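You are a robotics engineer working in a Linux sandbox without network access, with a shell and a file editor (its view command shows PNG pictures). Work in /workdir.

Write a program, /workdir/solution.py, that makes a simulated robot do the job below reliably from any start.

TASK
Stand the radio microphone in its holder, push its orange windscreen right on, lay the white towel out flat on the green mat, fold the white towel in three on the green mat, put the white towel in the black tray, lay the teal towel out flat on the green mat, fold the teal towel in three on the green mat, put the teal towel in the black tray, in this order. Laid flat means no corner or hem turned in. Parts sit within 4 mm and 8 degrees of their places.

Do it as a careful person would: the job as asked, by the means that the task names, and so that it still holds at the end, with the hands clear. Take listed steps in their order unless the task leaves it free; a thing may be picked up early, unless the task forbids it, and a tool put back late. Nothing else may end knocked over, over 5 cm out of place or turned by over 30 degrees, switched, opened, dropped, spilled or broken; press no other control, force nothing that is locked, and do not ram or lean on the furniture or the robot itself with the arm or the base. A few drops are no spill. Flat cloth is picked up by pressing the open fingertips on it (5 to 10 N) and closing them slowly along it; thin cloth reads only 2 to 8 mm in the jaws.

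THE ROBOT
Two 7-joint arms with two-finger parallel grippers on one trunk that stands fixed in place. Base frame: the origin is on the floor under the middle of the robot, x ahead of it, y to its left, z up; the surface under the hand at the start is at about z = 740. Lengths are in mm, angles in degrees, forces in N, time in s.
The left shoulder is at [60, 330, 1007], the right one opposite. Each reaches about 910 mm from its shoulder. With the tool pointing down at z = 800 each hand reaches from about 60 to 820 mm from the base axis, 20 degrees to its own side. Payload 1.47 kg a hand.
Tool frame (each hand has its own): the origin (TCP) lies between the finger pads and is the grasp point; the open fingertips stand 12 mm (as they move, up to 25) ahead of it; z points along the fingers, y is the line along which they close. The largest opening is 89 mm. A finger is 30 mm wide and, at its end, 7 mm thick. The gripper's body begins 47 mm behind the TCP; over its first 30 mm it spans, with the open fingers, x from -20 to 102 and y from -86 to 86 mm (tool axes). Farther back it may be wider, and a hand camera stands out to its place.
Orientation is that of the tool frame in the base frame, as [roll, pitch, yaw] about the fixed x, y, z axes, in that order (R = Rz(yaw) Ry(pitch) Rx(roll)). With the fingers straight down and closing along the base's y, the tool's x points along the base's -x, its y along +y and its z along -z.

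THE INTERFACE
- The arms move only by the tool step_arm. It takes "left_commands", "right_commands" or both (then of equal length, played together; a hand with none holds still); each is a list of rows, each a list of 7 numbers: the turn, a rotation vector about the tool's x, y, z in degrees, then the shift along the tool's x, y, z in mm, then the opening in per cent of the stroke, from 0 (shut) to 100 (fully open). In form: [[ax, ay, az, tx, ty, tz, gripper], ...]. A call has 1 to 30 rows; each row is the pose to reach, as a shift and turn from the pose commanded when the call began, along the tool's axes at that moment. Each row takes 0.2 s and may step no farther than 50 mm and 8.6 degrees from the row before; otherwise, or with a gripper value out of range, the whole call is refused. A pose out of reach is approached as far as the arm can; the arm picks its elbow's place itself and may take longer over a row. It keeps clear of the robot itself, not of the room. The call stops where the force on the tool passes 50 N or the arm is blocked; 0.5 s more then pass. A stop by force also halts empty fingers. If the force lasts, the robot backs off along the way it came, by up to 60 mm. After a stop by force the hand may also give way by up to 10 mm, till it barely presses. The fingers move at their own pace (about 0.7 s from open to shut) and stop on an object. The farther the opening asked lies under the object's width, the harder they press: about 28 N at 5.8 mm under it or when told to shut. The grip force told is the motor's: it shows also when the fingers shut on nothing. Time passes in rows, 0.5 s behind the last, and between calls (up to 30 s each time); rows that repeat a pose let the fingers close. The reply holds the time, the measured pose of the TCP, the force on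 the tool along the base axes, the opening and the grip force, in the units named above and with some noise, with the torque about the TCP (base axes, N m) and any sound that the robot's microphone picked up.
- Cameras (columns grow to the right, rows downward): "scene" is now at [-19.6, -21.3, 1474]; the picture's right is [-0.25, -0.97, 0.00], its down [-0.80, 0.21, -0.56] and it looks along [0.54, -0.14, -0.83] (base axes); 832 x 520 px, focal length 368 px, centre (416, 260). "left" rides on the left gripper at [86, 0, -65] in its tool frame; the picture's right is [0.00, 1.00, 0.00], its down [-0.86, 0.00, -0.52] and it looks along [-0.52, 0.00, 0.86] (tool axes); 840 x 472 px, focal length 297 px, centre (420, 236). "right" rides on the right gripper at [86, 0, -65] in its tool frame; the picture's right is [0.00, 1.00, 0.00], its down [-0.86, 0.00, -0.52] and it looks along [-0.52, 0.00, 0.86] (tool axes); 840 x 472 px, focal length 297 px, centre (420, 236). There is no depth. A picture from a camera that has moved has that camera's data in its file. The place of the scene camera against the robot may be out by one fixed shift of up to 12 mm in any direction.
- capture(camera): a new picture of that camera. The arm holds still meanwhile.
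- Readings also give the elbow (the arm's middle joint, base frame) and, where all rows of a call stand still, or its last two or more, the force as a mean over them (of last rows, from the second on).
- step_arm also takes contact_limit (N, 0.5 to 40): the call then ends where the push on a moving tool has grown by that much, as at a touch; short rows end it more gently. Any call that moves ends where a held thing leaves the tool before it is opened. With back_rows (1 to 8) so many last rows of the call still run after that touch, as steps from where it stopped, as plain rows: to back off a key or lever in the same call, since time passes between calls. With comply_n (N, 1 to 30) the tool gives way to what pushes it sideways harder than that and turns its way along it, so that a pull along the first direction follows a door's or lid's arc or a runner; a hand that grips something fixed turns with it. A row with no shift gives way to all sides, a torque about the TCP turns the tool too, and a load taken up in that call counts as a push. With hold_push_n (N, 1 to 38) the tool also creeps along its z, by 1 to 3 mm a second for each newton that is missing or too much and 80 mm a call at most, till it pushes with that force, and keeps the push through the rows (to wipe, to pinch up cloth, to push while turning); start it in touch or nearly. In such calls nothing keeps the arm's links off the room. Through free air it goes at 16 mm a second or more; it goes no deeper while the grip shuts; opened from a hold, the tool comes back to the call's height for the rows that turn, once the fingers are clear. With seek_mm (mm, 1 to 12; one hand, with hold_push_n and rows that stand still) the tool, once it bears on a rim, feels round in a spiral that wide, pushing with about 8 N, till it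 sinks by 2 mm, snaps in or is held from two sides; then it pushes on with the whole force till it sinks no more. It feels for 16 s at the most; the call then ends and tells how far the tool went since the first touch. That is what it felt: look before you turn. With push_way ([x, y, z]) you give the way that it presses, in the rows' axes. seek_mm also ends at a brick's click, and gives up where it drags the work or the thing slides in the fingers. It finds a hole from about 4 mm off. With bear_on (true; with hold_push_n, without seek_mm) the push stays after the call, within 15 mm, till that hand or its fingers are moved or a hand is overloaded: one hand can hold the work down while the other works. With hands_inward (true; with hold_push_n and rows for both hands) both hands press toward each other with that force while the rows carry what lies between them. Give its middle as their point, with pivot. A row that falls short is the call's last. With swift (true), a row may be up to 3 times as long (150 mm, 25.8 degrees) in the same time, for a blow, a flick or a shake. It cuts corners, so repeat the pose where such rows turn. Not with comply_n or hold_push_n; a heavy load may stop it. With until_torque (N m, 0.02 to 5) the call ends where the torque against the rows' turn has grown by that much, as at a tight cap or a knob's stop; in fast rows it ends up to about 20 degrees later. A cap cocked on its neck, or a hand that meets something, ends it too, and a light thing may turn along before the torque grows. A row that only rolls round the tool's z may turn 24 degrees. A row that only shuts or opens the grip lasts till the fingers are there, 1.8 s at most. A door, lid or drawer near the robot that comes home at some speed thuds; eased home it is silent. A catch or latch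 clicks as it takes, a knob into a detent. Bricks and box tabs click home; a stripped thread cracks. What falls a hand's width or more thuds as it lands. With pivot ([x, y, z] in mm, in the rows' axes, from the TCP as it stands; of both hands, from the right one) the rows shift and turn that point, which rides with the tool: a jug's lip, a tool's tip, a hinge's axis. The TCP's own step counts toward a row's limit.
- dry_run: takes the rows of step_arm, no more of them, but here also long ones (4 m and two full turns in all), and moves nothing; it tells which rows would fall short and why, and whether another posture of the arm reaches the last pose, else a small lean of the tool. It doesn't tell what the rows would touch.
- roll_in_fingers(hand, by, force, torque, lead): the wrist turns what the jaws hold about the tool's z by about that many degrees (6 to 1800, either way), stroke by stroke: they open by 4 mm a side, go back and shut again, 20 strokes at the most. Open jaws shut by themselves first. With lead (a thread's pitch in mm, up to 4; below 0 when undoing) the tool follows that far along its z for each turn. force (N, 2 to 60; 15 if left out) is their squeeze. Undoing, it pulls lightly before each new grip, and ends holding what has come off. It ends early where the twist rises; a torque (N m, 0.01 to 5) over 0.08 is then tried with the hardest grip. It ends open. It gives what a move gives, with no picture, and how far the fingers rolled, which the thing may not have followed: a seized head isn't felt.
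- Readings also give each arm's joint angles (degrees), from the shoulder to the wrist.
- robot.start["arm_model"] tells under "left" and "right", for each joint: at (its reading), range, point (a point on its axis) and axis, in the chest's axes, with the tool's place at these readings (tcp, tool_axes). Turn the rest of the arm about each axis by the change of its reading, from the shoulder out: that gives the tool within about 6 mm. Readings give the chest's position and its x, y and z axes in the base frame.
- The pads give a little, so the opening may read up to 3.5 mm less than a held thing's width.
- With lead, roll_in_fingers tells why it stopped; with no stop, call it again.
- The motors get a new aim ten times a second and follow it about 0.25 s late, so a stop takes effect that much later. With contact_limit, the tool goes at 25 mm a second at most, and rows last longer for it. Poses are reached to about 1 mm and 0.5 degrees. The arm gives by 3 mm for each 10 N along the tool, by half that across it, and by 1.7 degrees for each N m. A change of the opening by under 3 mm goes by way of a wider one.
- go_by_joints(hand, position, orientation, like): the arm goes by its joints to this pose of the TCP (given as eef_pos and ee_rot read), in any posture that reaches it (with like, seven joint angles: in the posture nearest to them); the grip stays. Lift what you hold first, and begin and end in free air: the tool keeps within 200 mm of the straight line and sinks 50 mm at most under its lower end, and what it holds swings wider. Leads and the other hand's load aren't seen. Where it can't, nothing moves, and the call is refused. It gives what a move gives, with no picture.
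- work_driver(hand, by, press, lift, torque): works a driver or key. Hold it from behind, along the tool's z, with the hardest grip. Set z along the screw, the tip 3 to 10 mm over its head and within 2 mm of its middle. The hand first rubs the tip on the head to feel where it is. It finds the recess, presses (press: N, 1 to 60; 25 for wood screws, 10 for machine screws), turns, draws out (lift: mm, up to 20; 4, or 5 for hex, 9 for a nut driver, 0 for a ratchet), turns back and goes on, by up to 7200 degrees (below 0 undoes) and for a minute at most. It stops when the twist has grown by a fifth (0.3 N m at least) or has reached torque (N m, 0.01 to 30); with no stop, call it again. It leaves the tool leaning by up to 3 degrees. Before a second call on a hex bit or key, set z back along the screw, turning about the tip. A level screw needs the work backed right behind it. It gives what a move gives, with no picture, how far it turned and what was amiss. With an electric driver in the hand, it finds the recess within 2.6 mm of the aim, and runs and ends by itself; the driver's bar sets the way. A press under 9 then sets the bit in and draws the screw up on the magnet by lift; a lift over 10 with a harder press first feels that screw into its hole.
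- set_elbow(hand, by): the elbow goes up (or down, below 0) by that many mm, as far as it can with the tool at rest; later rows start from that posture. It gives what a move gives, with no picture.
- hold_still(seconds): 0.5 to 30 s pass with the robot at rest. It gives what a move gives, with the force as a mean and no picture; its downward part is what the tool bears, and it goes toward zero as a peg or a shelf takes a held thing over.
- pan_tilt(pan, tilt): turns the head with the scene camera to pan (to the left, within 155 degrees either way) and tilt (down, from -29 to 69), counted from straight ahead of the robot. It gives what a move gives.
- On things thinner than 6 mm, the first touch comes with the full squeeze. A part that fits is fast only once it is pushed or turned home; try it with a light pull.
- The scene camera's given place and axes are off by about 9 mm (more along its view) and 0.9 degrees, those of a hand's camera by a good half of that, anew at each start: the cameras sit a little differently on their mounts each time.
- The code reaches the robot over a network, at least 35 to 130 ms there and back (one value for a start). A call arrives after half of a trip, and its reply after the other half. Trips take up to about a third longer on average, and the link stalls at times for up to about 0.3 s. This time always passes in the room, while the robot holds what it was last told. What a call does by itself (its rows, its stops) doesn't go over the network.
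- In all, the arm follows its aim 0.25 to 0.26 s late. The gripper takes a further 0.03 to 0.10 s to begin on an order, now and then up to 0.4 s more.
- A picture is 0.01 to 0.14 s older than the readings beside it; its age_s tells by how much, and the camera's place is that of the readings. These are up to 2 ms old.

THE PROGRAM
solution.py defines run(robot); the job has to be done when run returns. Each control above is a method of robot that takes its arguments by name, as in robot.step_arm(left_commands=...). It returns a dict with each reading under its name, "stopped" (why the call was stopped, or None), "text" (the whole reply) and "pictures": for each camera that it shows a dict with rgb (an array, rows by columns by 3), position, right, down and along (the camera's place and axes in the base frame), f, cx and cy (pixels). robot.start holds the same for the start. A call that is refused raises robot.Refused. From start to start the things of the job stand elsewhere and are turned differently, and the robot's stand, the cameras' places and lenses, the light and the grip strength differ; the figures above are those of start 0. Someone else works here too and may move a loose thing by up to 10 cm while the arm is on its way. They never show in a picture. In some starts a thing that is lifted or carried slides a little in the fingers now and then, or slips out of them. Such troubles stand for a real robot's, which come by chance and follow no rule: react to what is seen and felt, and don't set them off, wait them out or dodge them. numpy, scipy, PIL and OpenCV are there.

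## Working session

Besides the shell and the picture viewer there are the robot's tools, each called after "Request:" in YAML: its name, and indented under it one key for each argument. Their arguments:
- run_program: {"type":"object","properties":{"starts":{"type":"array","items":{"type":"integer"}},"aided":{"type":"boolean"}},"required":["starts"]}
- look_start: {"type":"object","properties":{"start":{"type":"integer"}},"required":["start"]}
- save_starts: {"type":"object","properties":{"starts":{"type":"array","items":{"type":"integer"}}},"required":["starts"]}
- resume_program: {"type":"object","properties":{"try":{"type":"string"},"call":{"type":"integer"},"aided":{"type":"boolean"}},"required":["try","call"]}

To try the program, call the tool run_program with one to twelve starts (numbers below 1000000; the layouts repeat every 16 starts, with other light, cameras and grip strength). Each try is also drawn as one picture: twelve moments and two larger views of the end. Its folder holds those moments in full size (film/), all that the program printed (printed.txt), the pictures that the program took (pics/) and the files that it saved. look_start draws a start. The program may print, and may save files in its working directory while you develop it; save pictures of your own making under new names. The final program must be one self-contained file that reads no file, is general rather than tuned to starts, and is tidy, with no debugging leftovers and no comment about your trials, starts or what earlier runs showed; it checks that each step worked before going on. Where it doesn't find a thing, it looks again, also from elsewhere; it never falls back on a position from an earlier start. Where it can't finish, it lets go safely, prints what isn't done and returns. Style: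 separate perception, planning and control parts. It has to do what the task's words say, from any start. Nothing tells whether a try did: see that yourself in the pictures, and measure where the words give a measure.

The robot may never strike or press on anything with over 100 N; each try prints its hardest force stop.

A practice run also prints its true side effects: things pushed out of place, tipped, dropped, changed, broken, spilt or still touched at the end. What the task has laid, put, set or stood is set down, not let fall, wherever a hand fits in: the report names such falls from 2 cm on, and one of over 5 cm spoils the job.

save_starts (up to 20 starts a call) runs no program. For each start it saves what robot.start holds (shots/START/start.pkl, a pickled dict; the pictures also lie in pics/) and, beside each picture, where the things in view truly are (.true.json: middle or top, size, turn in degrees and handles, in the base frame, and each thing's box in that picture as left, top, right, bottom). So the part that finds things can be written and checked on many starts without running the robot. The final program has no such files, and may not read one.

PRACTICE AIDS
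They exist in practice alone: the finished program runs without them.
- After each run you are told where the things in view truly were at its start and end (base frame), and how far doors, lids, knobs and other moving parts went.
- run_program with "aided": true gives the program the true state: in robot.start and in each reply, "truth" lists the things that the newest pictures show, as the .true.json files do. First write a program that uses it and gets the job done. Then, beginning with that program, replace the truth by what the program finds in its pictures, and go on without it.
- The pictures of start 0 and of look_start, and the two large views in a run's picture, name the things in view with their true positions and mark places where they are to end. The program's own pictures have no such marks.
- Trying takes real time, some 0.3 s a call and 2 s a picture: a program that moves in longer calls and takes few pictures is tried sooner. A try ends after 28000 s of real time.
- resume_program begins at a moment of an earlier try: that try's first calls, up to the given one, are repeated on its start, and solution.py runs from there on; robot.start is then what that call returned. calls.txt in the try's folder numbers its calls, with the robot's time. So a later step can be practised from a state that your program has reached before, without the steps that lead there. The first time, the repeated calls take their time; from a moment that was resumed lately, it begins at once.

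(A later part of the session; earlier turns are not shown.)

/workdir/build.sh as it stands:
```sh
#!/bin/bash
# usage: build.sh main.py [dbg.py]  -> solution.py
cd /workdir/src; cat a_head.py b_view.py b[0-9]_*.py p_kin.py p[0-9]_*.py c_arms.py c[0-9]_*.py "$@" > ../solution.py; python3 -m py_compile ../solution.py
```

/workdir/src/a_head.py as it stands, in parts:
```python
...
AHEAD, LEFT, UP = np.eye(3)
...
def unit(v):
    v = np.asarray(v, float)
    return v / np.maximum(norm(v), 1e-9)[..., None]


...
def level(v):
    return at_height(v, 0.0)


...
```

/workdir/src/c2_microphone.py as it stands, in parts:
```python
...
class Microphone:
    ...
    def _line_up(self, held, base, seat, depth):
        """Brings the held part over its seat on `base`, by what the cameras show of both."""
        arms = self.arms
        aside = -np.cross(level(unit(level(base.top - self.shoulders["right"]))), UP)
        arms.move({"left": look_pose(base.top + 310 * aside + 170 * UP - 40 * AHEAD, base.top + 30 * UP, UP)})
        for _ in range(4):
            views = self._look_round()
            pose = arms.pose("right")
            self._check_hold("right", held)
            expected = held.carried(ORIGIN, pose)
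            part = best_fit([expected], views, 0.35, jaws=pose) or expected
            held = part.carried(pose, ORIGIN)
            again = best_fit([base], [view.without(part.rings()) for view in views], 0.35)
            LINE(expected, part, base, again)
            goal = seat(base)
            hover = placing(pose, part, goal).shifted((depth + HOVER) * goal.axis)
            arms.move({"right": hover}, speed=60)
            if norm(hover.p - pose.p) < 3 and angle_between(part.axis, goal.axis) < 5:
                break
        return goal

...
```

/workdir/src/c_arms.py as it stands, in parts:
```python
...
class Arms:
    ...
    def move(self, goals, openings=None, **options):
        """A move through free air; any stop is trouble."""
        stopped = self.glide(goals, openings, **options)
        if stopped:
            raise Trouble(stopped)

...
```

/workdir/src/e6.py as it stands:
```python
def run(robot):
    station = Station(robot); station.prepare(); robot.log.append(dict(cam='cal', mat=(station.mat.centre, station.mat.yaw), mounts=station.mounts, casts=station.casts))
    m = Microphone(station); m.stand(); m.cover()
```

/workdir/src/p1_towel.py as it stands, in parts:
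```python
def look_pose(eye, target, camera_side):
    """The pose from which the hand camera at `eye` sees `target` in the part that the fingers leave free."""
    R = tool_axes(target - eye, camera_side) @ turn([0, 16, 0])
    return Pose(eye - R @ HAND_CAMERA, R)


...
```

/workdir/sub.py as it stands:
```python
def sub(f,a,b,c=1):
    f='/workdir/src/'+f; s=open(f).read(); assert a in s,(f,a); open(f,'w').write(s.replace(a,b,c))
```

```bash
cd /workdir && python3 - <<'E'
from sub import sub
sub('c2_microphone.py','''        aside = -np.cross(level(unit(level(base.top - self.shoulders["right"]))), UP)
        arms.move({"left": look_pose(base.top + 310 * aside + 170 * UP - 40 * AHEAD, base.top + 30 * UP, UP)})
''','''        aside = np.cross(UP, unit(level(base.top - self.shoulders["right"])))
        arms.move({"left": look_pose(base.top + 320 * aside + 200 * UP, base.top - 70 * UP, aside)})
''')
E
./build.sh e6.py dbg.py
```

```text
(no output)
```

Request:
run_program:
  starts: [0,13,7]
  aided: true

```text
start 0: the program ran to its end; ended at 42 s after 30 calls; force stops 0; side effects: singer mic is still touched; picture: runs/009_start0/film.png
truly, at the start (base frame, mm): microphone holder middle [769.0, -274.0, 775.0], turned 33.0 degrees; radio microphone middle [673.0, -230.0, 764.0], turned -163.0 degrees; foam windscreen middle [780.0, -15.0, 768.0], turned -12.0 degrees; white towel middle [321.0, -567.0, 760.0], its own corners [[411.0, -573.0, 754.0], [320.0, -543.0, 742.0], [364.0, -501.0, 759.0], [254.0, -696.0, 749.0]], 26% lying open; green mat top [425.0, -170.0, 740.0], turned 90.0 degrees; stage tray top [327.0, 257.0, 744.0], turned -89.0 degrees; teal towel middle [305.0, -814.0, 755.0], its own corners [[398.0,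 -857.0, 743.0], [323.0, -795.0, 742.0], [163.0, -715.0, 715.0], [284.0, -960.0, 743.0]], 47% lying open; black tray middle [327.0, 257.0, 752.0], turned -89.0 degrees
truly, at the end (base frame, mm): microphone holder middle [769.0, -274.0, 775.0], turned 33.0 degrees; radio microphone middle [769.0, -274.0, 918.0], turned 3.0 degrees; foam windscreen middle [780.0, -15.0, 768.0], turned -12.0 degrees; white towel middle [321.0, -567.0, 760.0], its own corners [[411.0, -573.0, 754.0], [320.0, -543.0, 742.0], [364.0, -501.0, 759.0], [254.0, -696.0, 749.0]], 26% lying open; green mat top [425.0, -170.0, 740.0], turned 90.0 degrees; stage tray top [327.0, 257.0, 744.0], turned -89.0 degrees; teal towel middle [305.0, -814.0, 755.0], its own corners [[398.0, -857.0, 743.0], [323.0, -795.0, 742.0], [163.0, -715.0, 715.0], [284.0, -960.0, 743.0]], 47% lying open; vocal board middle [710.0, -219.0, 747.0], turned -73.0 degrees; blue t-shirt middle [795.0, -664.0, 800.0], its own corners (two of the hem, then the upper outer ends) [[705.0, -638.0, 746.0], [753.0, -655.0, 745.0], [689.0, -686.0, 760.0], [722.0, -703.0, 745.0]], the middle of its top edge [829.0, -682.0, 842.0], 9% lying open; laundry tub middle [785.0, -663.0, 780.0], turned -90.0 degrees; red t-shirt middle [788.0, 318.0, 790.0], its own corners (two of the hem, then the upper outer ends) [[911.0, 322.0, 746.0], [774.0, 308.0, 745.0], [902.0, 378.0, 745.0], [857.0, 261.0, 745.0]], the middle of its top edge [652.0, 351.0, 748.0], 11% lying open; laundry tub middle [785.0, 323.0, 780.0], turned -90.0 degrees

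start 13: the program ran to its end; ended at 173 s after 114 calls; force stops 0; side effects: singer foam is still touched; picture: runs/009_start13/film.png
truly, at the start (base frame, mm): microphone holder middle [798.0, -85.0, 773.0], turned -122.0 degrees; radio microphone middle [671.0, -11.0, 764.0], turned 177.0 degrees; foam windscreen middle [727.0, 168.0, 764.0], turned -53.0 degrees; white towel middle [404.0, -424.0, 762.0], its own corners [[506.0, -424.0, 761.0], [411.0, -390.0, 742.0], [479.0, -375.0, 757.0], [274.0, -517.0, 748.0]], 33% lying open; green mat top [425.0, -20.0, 740.0], turned 90.0 degrees; stage tray top [335.0, 430.0, 744.0], turned -90.0 degrees; teal towel middle [358.0, -650.0, 756.0], its own corners [[448.0, -686.0, 743.0], [375.0, -631.0, 743.0], [196.0, -567.0, 743.0], [354.0, -795.0, 743.0]], 45% lying open; black tray middle [335.0, 430.0, 752.0], turned -90.0 degrees; vocal board middle [711.0, -12.0, 747.0], turned -93.0 degrees
truly, at the end (base frame, mm): microphone holder middle [830.0, -85.0, 766.0], turned -125.0 degrees; radio microphone middle [830.0, -85.0, 849.0], turned 14.0 degrees; foam windscreen middle [824.0, -87.0, 994.0], turned 3.0 degrees; white towel middle [404.0, -424.0, 762.0], its own corners [[506.0, -424.0, 761.0], [411.0, -390.0, 742.0], [479.0, -375.0, 757.0], [274.0, -517.0, 748.0]], 33% lying open; green mat top [425.0, -20.0, 740.0], turned 90.0 degrees; teal towel middle [358.0, -650.0, 756.0], its own corners [[448.0, -686.0, 743.0], [375.0, -631.0, 743.0], [196.0, -567.0, 743.0], [354.0, -795.0, 743.0]], 45% lying open; vocal board middle [711.0, -12.0, 747.0], turned -93.0 degrees

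start 7: the program ran to its end; ended at 181 s after 109 calls; force stops 0; side effects: singer foam is still touched; picture: runs/009_start7/film.png
truly, at the start (base frame, mm): microphone holder middle [762.0, -276.0, 775.0], turned -83.0 degrees; radio microphone middle [663.0, -160.0, 764.0], turned 175.0 degrees; foam windscreen middle [769.0, 49.0, 769.0], turned -90.0 degrees; white towel middle [355.0, -576.0, 762.0], its own corners [[464.0, -589.0, 758.0], [364.0, -542.0, 742.0], [415.0, -517.0, 748.0], [311.0, -686.0, 743.0]], 28% lying open; green mat top [425.0, -170.0, 740.0], turned 90.0 degrees; stage tray top [331.0, 279.0, 744.0], turned -91.0 degrees; teal towel middle [454.0, -820.0, 756.0], its own corners [[550.0, -845.0, 743.0], [467.0, -798.0, 742.0], [283.0, -750.0, 743.0], [472.0, -964.0, 743.0]], 45% lying open; vocal board middle [702.0, -163.0, 747.0], turned -95.0 degrees; red t-shirt middle [788.0, 318.0, 790.0], its own corners (two of the hem, then the upper outer ends) [[911.0, 321.0, 746.0], [774.0, 308.0, 745.0], [902.0, 377.0, 745.0], [857.0, 261.0, 745.0]], the middle of its top edge [652.0, 351.0, 748.0], 11% lying open; black tray middle [331.0, 279.0, 752.0], turned -91.0 degrees
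truly, at the end (base frame, mm): microphone holder middle [741.0, -256.0, 775.0], turned -79.0 degrees; radio microphone middle [741.0, -256.0, 858.0], turned 9.0 degrees; foam windscreen middle [742.0, -255.0, 1002.0], turned 110.0 degrees; white towel middle [355.0, -576.0, 762.0], its own corners [[464.0, -589.0, 758.0], [364.0, -542.0, 742.0], [415.0, -517.0, 748.0], [311.0, -686.0, 743.0]], 28% lying open; green mat top [425.0, -170.0, 740.0], turned 90.0 degrees; stage tray top [331.0, 279.0, 744.0], turned -91.0 degrees; teal towel middle [454.0, -820.0, 756.0], its own corners [[550.0, -845.0, 743.0], [467.0, -798.0, 742.0], [283.0, -750.0, 743.0], [472.0, -964.0, 743.0]], 45% lying open; vocal board middle [703.0, -166.0, 747.0], turned -95.0 degrees
```

```bash
cd /workdir && tail -n +15 runs/009_start0/trace.txt | cut -c1-260; echo; tail -n +15 runs/009_start13/trace.txt | grep -v -e capture -e ' hold ' | cut -c1-250; tail -n 5 runs/009_start7/trace.txt | cut -c1-300
```

```text
#15 capture left [7]
#16 capture right [8]
#17 capture scene [9]
>> KIT h [769.0, -274.0, 775.0] t0 [ 0.2  0.  -0.2] t0; m [673.0, -230.0, 764.0] t90 [-0.7  0.1 -0.2] t90; w [780.0, -15.0, 768.0] t0 [ 0.1  0.4 -0.2] t1;
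#18 go_b t=20/41  R [487.2, -329.7, 1101.0] q-1,-18,1,116,0,72,-0 f[1.3, 1.0, 0.6] gap 88.7/0 
#19 step13 t=24/46  R [681.1, -256.3, 859.7] q0,41,0,76,20,70,65 f[-0.7, 0.1, 0.8] gap 54.4/0 
#20 hold t=25/48 {'seconds': 0.5} L [480.2, 78.3, 1106.7] q2,-5,20,102,19,76,109 f[-0.2, 0.0, 0.0] gap 88.7/0 R [680.9, -256.2, 859.5] q0,41,0,76,20,70,65 f[-0.2, 0.2, 0.3] gap 54.4/0 
#21 capture left [10]
#22 capture right [11]
#23 capture scene [12]
close look [0.1 0.  0.2] 0.13225952320596066
#24 step4 t=27/54  R [676.7, -247.1, 831.4] q1,42,0,79,21,66,64 f[-0.6, 0.1, -0.2] gap 54.4/0 
#25 step12 t=30/58 {'contact_limit': 6} R [671.7, -229.5, 780.5] q2,46,1,82,22,59,63 f[-0.3, -0.5, 0.1] gap 54.4/0 
#26 step4 t=32/62  R [671.3, -229.6, 780.7] q2,46,1,82,22,59,63 f[0.3, 0.0, -0.1] gap 30.4/28 
#27 hold t=33/65 {'seconds': 0.5} L [480.2, 78.3, 1106.7] q2,-5,20,102,19,76,109 f[0.1, 0.2, 0.0] gap 88.7/0 R [671.3, -229.6, 780.7] q2,46,1,82,22,59,63 f[0.1, -0.1, 0.1] gap 30.4/27 
#28 step6 t=34/68  R [662.6, -229.1, 843.9] q2,38,1,84,21,64,65 f[-0.5, -0.2, -1.3] gap 30.4/27 
#29 step21 t=39/79  R [752.3, -275.3, 917.0] q10,38,-7,117,-2,-45,6 f[0.0, 0.0, -1.3] gap 30.4/27 
#30 step10 t=42/85  L [718.0, -44.3, 1006.3] q17,64,20,22,10,80,118 f[-0.2, 0.2, 0.4] gap 88.7/0 left hand out of reach, approached as far as the arm can: row 8 (row 8: the arm is stretched; short by 15.0 mm and 1.0 degrees)
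EXC move:1351 < _line_up:1546 < _mount:1578 < stand:1608 < run:1890 < run:1935 <run_path>.Trouble: the left hand fell short

>> KIT h [798.0, -85.0, 773.0] t10 [-0.2 -0.3 -0.1] t10; m [671.0, -11.0, 764.0] t90 [0.6 0.4 0.5] t90; w [727.0, 168.0, 764.0] t90 [ 0.3 -0.9  1.6] t90;
#18 go_b t=22/44  R [486.8, -329.7, 1101.2] q0,-18,-0,116,0,72,-0 f[-0.1, -0.7, 0.3] gap 88.7/0 
#19 step13 t=26/48  R [768.6, -102.6, 870.9] q12,46,8,73,-2,40,-0 f[-0.1, 0.1, -0.2] gap 66.4/0 
close look [0.1 0.4 0.1] 1.8181546241010966
#24 step4 t=28/56  R [779.7, -95.8, 844.9] q12,51,7,69,-2,39,-0 f[0.6, -0.3, 0.0] gap 66.4/0 
#25 step12 t=31/60 {'contact_limit': 6} R [797.9, -86.1, 794.3] q14,62,7,59,-2,39,-0 f[-0.1, -0.2, -0.6] gap 66.4/0 
#26 step4 t=33/63  R [797.8, -86.3, 793.9] q14,62,7,59,-2,39,-0 f[0.2, 0.1, 0.2] gap 40.3/26 
#28 step4 t=36/69  R [796.1, -87.2, 814.4] q14,59,7,60,-2,40,0 f[-0.6, -1.2, -6.0] gap 40.1/25 
#29 step4 t=37/72  R [827.5, -87.0, 799.1] q15,63,4,59,-5,28,1 f[-0.9, 0.1, -5.1] gap 40.1/25 
#30 step12 t=39/76 {'contact_limit': 3} R [825.8, -86.5, 787.4] q15,64,4,60,-5,27,1 f[0.0, -0.2, -5.1] gap 40.1/25 stopped in row 8 (right hand): TOUCH
#31 step3 t=42/80  R [826.3, -86.4, 787.0] q15,64,4,59,-5,27,1 f[-0.0, -0.0, -1.0] gap 65.7/0 
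#32 step7 t=44/82  R [785.5, -100.2, 861.5] q14,46,4,79,-5,25,2 f[-0.4, -0.2, 0.3] gap 65.7/0 
#33 step9 t=46/85  R [554.4, -172.8, 1010.2] q12,8,6,100,-1,72,1 f[-0.2, -0.5, -1.0] gap 65.7/0 
#34 go_b t=47/88  R [487.0, -330.4, 1101.3] q0,-18,-0,116,-0,72,0 f[0.6, 0.8, 0.9] gap 65.7/0 
#35 step15 t=51/93  L [480.9, 228.4, 1106.3] q-6,-11,8,108,20,83,90 f[-0.7, 0.9, -0.1] gap 89.0/0 R [481.2, -266.3, 1105.1] q-7,-11,5,108,20,84,85 f[-0.6, 0.7, 0.0] gap 88.6/0 
>> KIT h [829.0, -85.0, 766.0] t0 [ 0.4 -0.5  1.1] t0; m [671.0, -11.0, 764.0] t90 [0.6 0.6 0.3] t90; w [727.0, 168.0, 764.0] t90 [ 0.2 -0.7  1.8] t90;
#40 go_b t=57/107  R [486.6, -329.9, 1100.8] q0,-18,-0,116,-0,72,0 f[-0.4, -0.5, -1.7] gap 88.6/0 
#41 step16 t=61/113  R [678.2, 131.3, 840.0] q32,49,5,85,-14,7,11 f[-0.1, 0.1, -0.4] gap 75.5/0 
close look [-0.7  0.9  1.7] 4.771875067294989
#46 step4 t=64/121  R [692.9, 142.1, 817.3] q33,55,4,78,-14,7,10 f[-0.6, -0.7, -0.2] gap 75.5/0 
#47 step12 t=67/124 {'contact_limit': 6} R [722.5, 164.1, 774.8] q33,69,5,59,-13,12,8 f[0.3, -0.6, -0.3] gap 75.5/0 
#48 step4 t=69/127  R [722.4, 164.0, 774.3] q33,69,5,59,-13,12,8 f[-0.0, 0.0, 0.1] gap 48.7/26 
#50 step6 t=72/134  R [721.6, 164.3, 850.6] q32,60,7,63,-13,18,8 f[0.5, 0.4, -0.9] gap 48.7/27 
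#51 step13 t=75/142  R [496.9, 19.6, 787.0] q46,29,-10,138,-11,-26,12 f[0.1, -0.2, 0.4] gap 48.7/26 
#52 step12 t=77/148 {'contact_limit': 3} R [495.7, 20.5, 774.2] q47,31,-10,137,-10,-28,11 f[0.6, -0.2, 0.1] gap 48.7/27 stopped in row 9 (right hand): TOUCH
#53 step3 t=79/150  R [495.7, 20.4, 774.2] q47,31,-10,137,-10,-28,11 f[0.0, 0.2, 0.1] gap 76.1/0 
#54 step7 t=81/152  R [452.3, -14.3, 839.6] q50,12,-13,151,-8,-23,8 f[0.0, -0.4, 0.3] gap 76.1/0 
#55 step8 t=83/156  R [466.2, -3.5, 1010.6] q18,9,23,99,-4,72,3 f[0.4, 0.9, -0.1] gap 76.1/0 
#56 go_b t=85/158  R [486.8, -331.1, 1101.4] q-2,-18,2,116,1,72,-1 f[0.0, 0.1, 0.0] gap 76.1/0 
#57 step15 t=88/164  L [480.8, 227.5, 1106.3] q-6,-11,8,108,20,83,90 f[0.7, -0.9, 0.4] gap 89.0/0 R [480.4, -266.0, 1105.1] q-10,-11,7,108,20,85,85 f[-0.5, 0.2, 1.0] gap 88.5/0 
>> KIT h [829.0, -85.0, 766.0] t0 [ 0.6 -0.8  0.8] t0; m [671.0, -11.0, 764.0] t90 [0.7 0.5 0.3] t90; w [501.0, 24.0, 765.0] t90 [-0.3 -1.2  1.8] t89;
#62 go_b t=93/176  R [487.2, -329.5, 1101.4] q-2,-18,2,116,1,72,-0 f[0.2, -0.4, -0.4] gap 88.5/0 
#63 step15 t=97/182  R [670.2, -37.5, 860.8] q14,41,9,80,16,52,105 f[-0.6, -0.7, -0.7] gap 53.8/0 
close look [-0.3 -0.3  0.1] 0.03361626177110422
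#68 step4 t=100/190  R [670.5, -28.3, 831.1] q15,44,9,80,16,49,104 f[0.7, 0.4, 0.0] gap 53.8/0 
#69 step12 t=103/194 {'contact_limit': 6} R [671.6, -9.1, 780.1] q17,51,9,77,16,45,104 f[-0.3, 0.8, 0.4] gap 53.8/0 
#70 step4 t=105/197  R [671.5, -9.2, 780.1] q17,51,9,78,16,45,104 f[0.0, -0.1, -0.1] gap 30.0/27 
#72 step6 t=108/203  R [662.2, -9.2, 844.4] q17,43,8,79,16,50,106 f[-0.2, 0.9, -1.9] gap 30.0/26 
#73 step25 t=113/214  R [816.1, -91.4, 907.8] q24,53,-13,90,-9,-32,17 f[-0.1, -0.8, -2.9] gap 30.0/26 
#74 step10 t=116/219  L [766.9, 116.9, 985.3] q3,46,11,57,24,63,109 f[0.2, -0.5, 0.1] gap 89.0/0 
>> KIT h [829.0, -85.0, 766.0] t0 ; m [831.0, -87.0, 909.0] t1 ; w [501.0, 24.0, 765.0] t90 ;
>> LINE exp/seen/base/again [-0.   0.3  0. ] t1 [-0.   0.9 -2.4] t1 [ 0.6 -0.8  0.8] t0 [0.5 0.  0.7] t1
#79 step3 t=119/228  R [813.9, -91.6, 910.4] q25,52,-13,90,-9,-33,17 f[0.6, -0.4, -2.6] gap 30.0/26 
>> KIT h [829.0, -85.0, 766.0] t0 ; m [830.0, -87.0, 912.0] t0 ; w [501.0, 24.0, 765.0] t90 ;
>> LINE exp/seen/base/again [-1.1  0.8 -2.5] t0 [-0.8  0.4 -1. ] t0 [ 0.6 -0.8  0.8] t0 [ 0.6 -0.2  0.5] t1
#84 step3 t=122/237  R [815.1, -90.5, 909.3] q25,53,-13,90,-9,-33,17 f[0.4, 0.8, -2.2] gap 30.0/26 
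#85 step2 t=123/239  R [815.5, -90.5, 894.5] q25,55,-13,89,-8,-34,17 f[0.2, 0.3, -1.5] gap 30.0/26 
#86 step26 t=128/250 {'contact_limit': 4} R [814.4, -90.5, 847.7] q25,62,-13,86,-6,-38,16 f[0.2, -0.3, -0.6] gap 30.0/26 stopped in row 23 (right hand): TOUCH
#87 step6 t=130/255 {'hold_push_n': 8, 'push_way': [-0.9, 0.0, 0.3]} R [814.6, -90.4, 847.6] q24,62,-13,86,-6,-38,16 f[-2.2, -0.4, 4.2] gap 30.0/26 
>> KIT h [829.0, -85.0, 766.0] t0 ; m [830.0, -86.0, 849.0] t1 ; w [501.0, 24.0, 765.0] t90 ;
#89 step6 t=132/261 {'hold_push_n': 16, 'push_way': [-0.9, 0.0, 0.3]} R [815.2, -90.3, 847.3] q25,63,-13,85,-5,-39,16 f[-4.3, -1.1, 11.7] gap 30.0/26 
>> KIT h [829.0, -85.0, 766.0] t0 ; m [831.0, -85.0, 849.0] t1 ; w [501.0, 24.0, 765.0] t90 ;
#91 step6 t=134/266 {'hold_push_n': 24, 'push_way': [-0.9, 0.0, 0.3]} R [815.6, -90.3, 846.2] q25,64,-13,84,-4,-40,15 f[-6.9, -2.2, 18.9] gap 30.0/26 
>> KIT h [830.0, -85.0, 766.0] t0 ; m [832.0, -85.0, 849.0] t1 ; w [501.0, 24.0, 765.0] t90 ;
#93 step3 t=136/272  R [815.5, -90.4, 846.1] q25,64,-13,84,-4,-40,15 f[-0.1, -0.0, 0.1] gap 53.9/0 
#94 step7 t=138/276  R [739.0, -115.4, 852.0] q27,51,-14,109,-4,-49,13 f[-0.1, -1.6, 0.4] gap 53.9/0 
#95 step12 t=141/281  R [558.4, -172.0, 1000.8] q-3,12,23,97,-5,74,4 f[0.9, -1.0, 0.9] gap 53.9/0 
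#96 go_b t=143/285  R [487.0, -328.9, 1101.7] q-0,-18,0,116,0,72,-0 f[0.3, -0.1, -0.1] gap 53.9/0 
#97 step15 t=147/291  L [479.7, 228.7, 1105.0] q-5,-11,7,108,20,83,90 f[-0.6, 0.1, 0.2] gap 89.0/0 R [482.1, -267.6, 1104.6] q-8,-11,6,108,19,84,85 f[0.5, -0.3, 1.0] gap 88.9/0 
>> KIT h [830.0, -85.0, 766.0] t0 [-0.4 -0.6  1.3] t0; m [830.0, -85.0, 849.0] t0 [-0.5 -0.6 -0.2] t0; w [501.0, 24.0, 765.0] t90 [-0.4 -1.1  1.8] t89;
#102 go_b t=152/304  R [487.4, -330.1, 1101.7] q-0,-18,0,116,0,72,-0 f[-0.4, -0.4, -0.2] gap 88.9/0 
#103 step13 t=156/310  R [501.8, 23.4, 862.0] q21,26,20,102,-10,54,7 f[-0.2, 0.5, 0.0] gap 76.3/0 
close look [0.3 1.4 0.7] 2.7751073156875554
#108 step4 t=159/318  R [501.2, 23.7, 831.3] q22,28,19,104,-12,50,8 f[-0.3, -1.1, -0.9] gap 76.3/0 
#109 step12 t=162/323 {'contact_limit': 6} R [501.9, 24.6, 777.6] q23,34,17,104,-14,44,10 f[0.4, 0.4, 1.3] gap 76.3/0 
#110 step4 t=164/326  R [501.9, 24.4, 777.2] q23,34,17,104,-14,44,10 f[0.2, 0.0, 0.0] gap 48.7/26 
#112 step4 t=166/331  R [500.0, 22.9, 816.3] q22,29,19,105,-12,47,8 f[0.2, 0.4, 0.5] gap 48.7/26 
#113 step19 t=171/344  R [818.0, -88.3, 994.7] q46,67,-53,86,-0,-50,48 f[0.7, -0.2, 0.2] gap 48.2/26 
#114 step10 t=173/351  L [733.1, 131.0, 1132.8] q5,52,10,21,21,92,119 f[1.1, 0.4, -1.0] gap 89.0/0 left hand out of reach, approached as far as the arm can: row 8 (row 8: the arm is stretched; short by 9.0 mm and 1.0 degrees)
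EXC move:1351 < _line_up:1546 < _mount:1578 < cover:1612 < run:1890 < run:1935 <run_path>.Trouble: the left hand fell short
#106 hold t=171/378 {'seconds': 0.5} L [479.0, 78.2, 1105.8] q5,-5,18,103,19,76,109 f[-0.0, 0.2, -0.2] gap 88.8/0 R [499.6, -129.1, 775.7] q8,22,14,125,9,35,79 f[0.0, -0.0, 0.0] gap 49.1/28 
#107 step5 t=172/382  R [497.5, -128.0, 817.0] q8,16,14,124,9,41,79 f[1.2, -0.4, 0.0] gap 49.1/28 
#108 step24 t=178/398  R [731.6, -256.5, 1005.0] q-43,24,52,112,-170,25,154 f[-0.3, 0.8, 0.1] gap 49.1/28 
#109 step9 t=180/405  L [668.0, -20.5, 1136.6] q14,47,22,30,10,87,123 f[-0.7, -1.2, 0.7] gap 88.8/0 left hand out of reach, approached as far as the arm can: row 7 (row 7: the arm is stretched; short by 31.0 mm and 2.0 degrees)
EXC move:1351 < _line_up:1546 < _mount:1578 < cover:1612 < run:1890 < run:1935 <run_path>.Trouble: the left hand fell short
```

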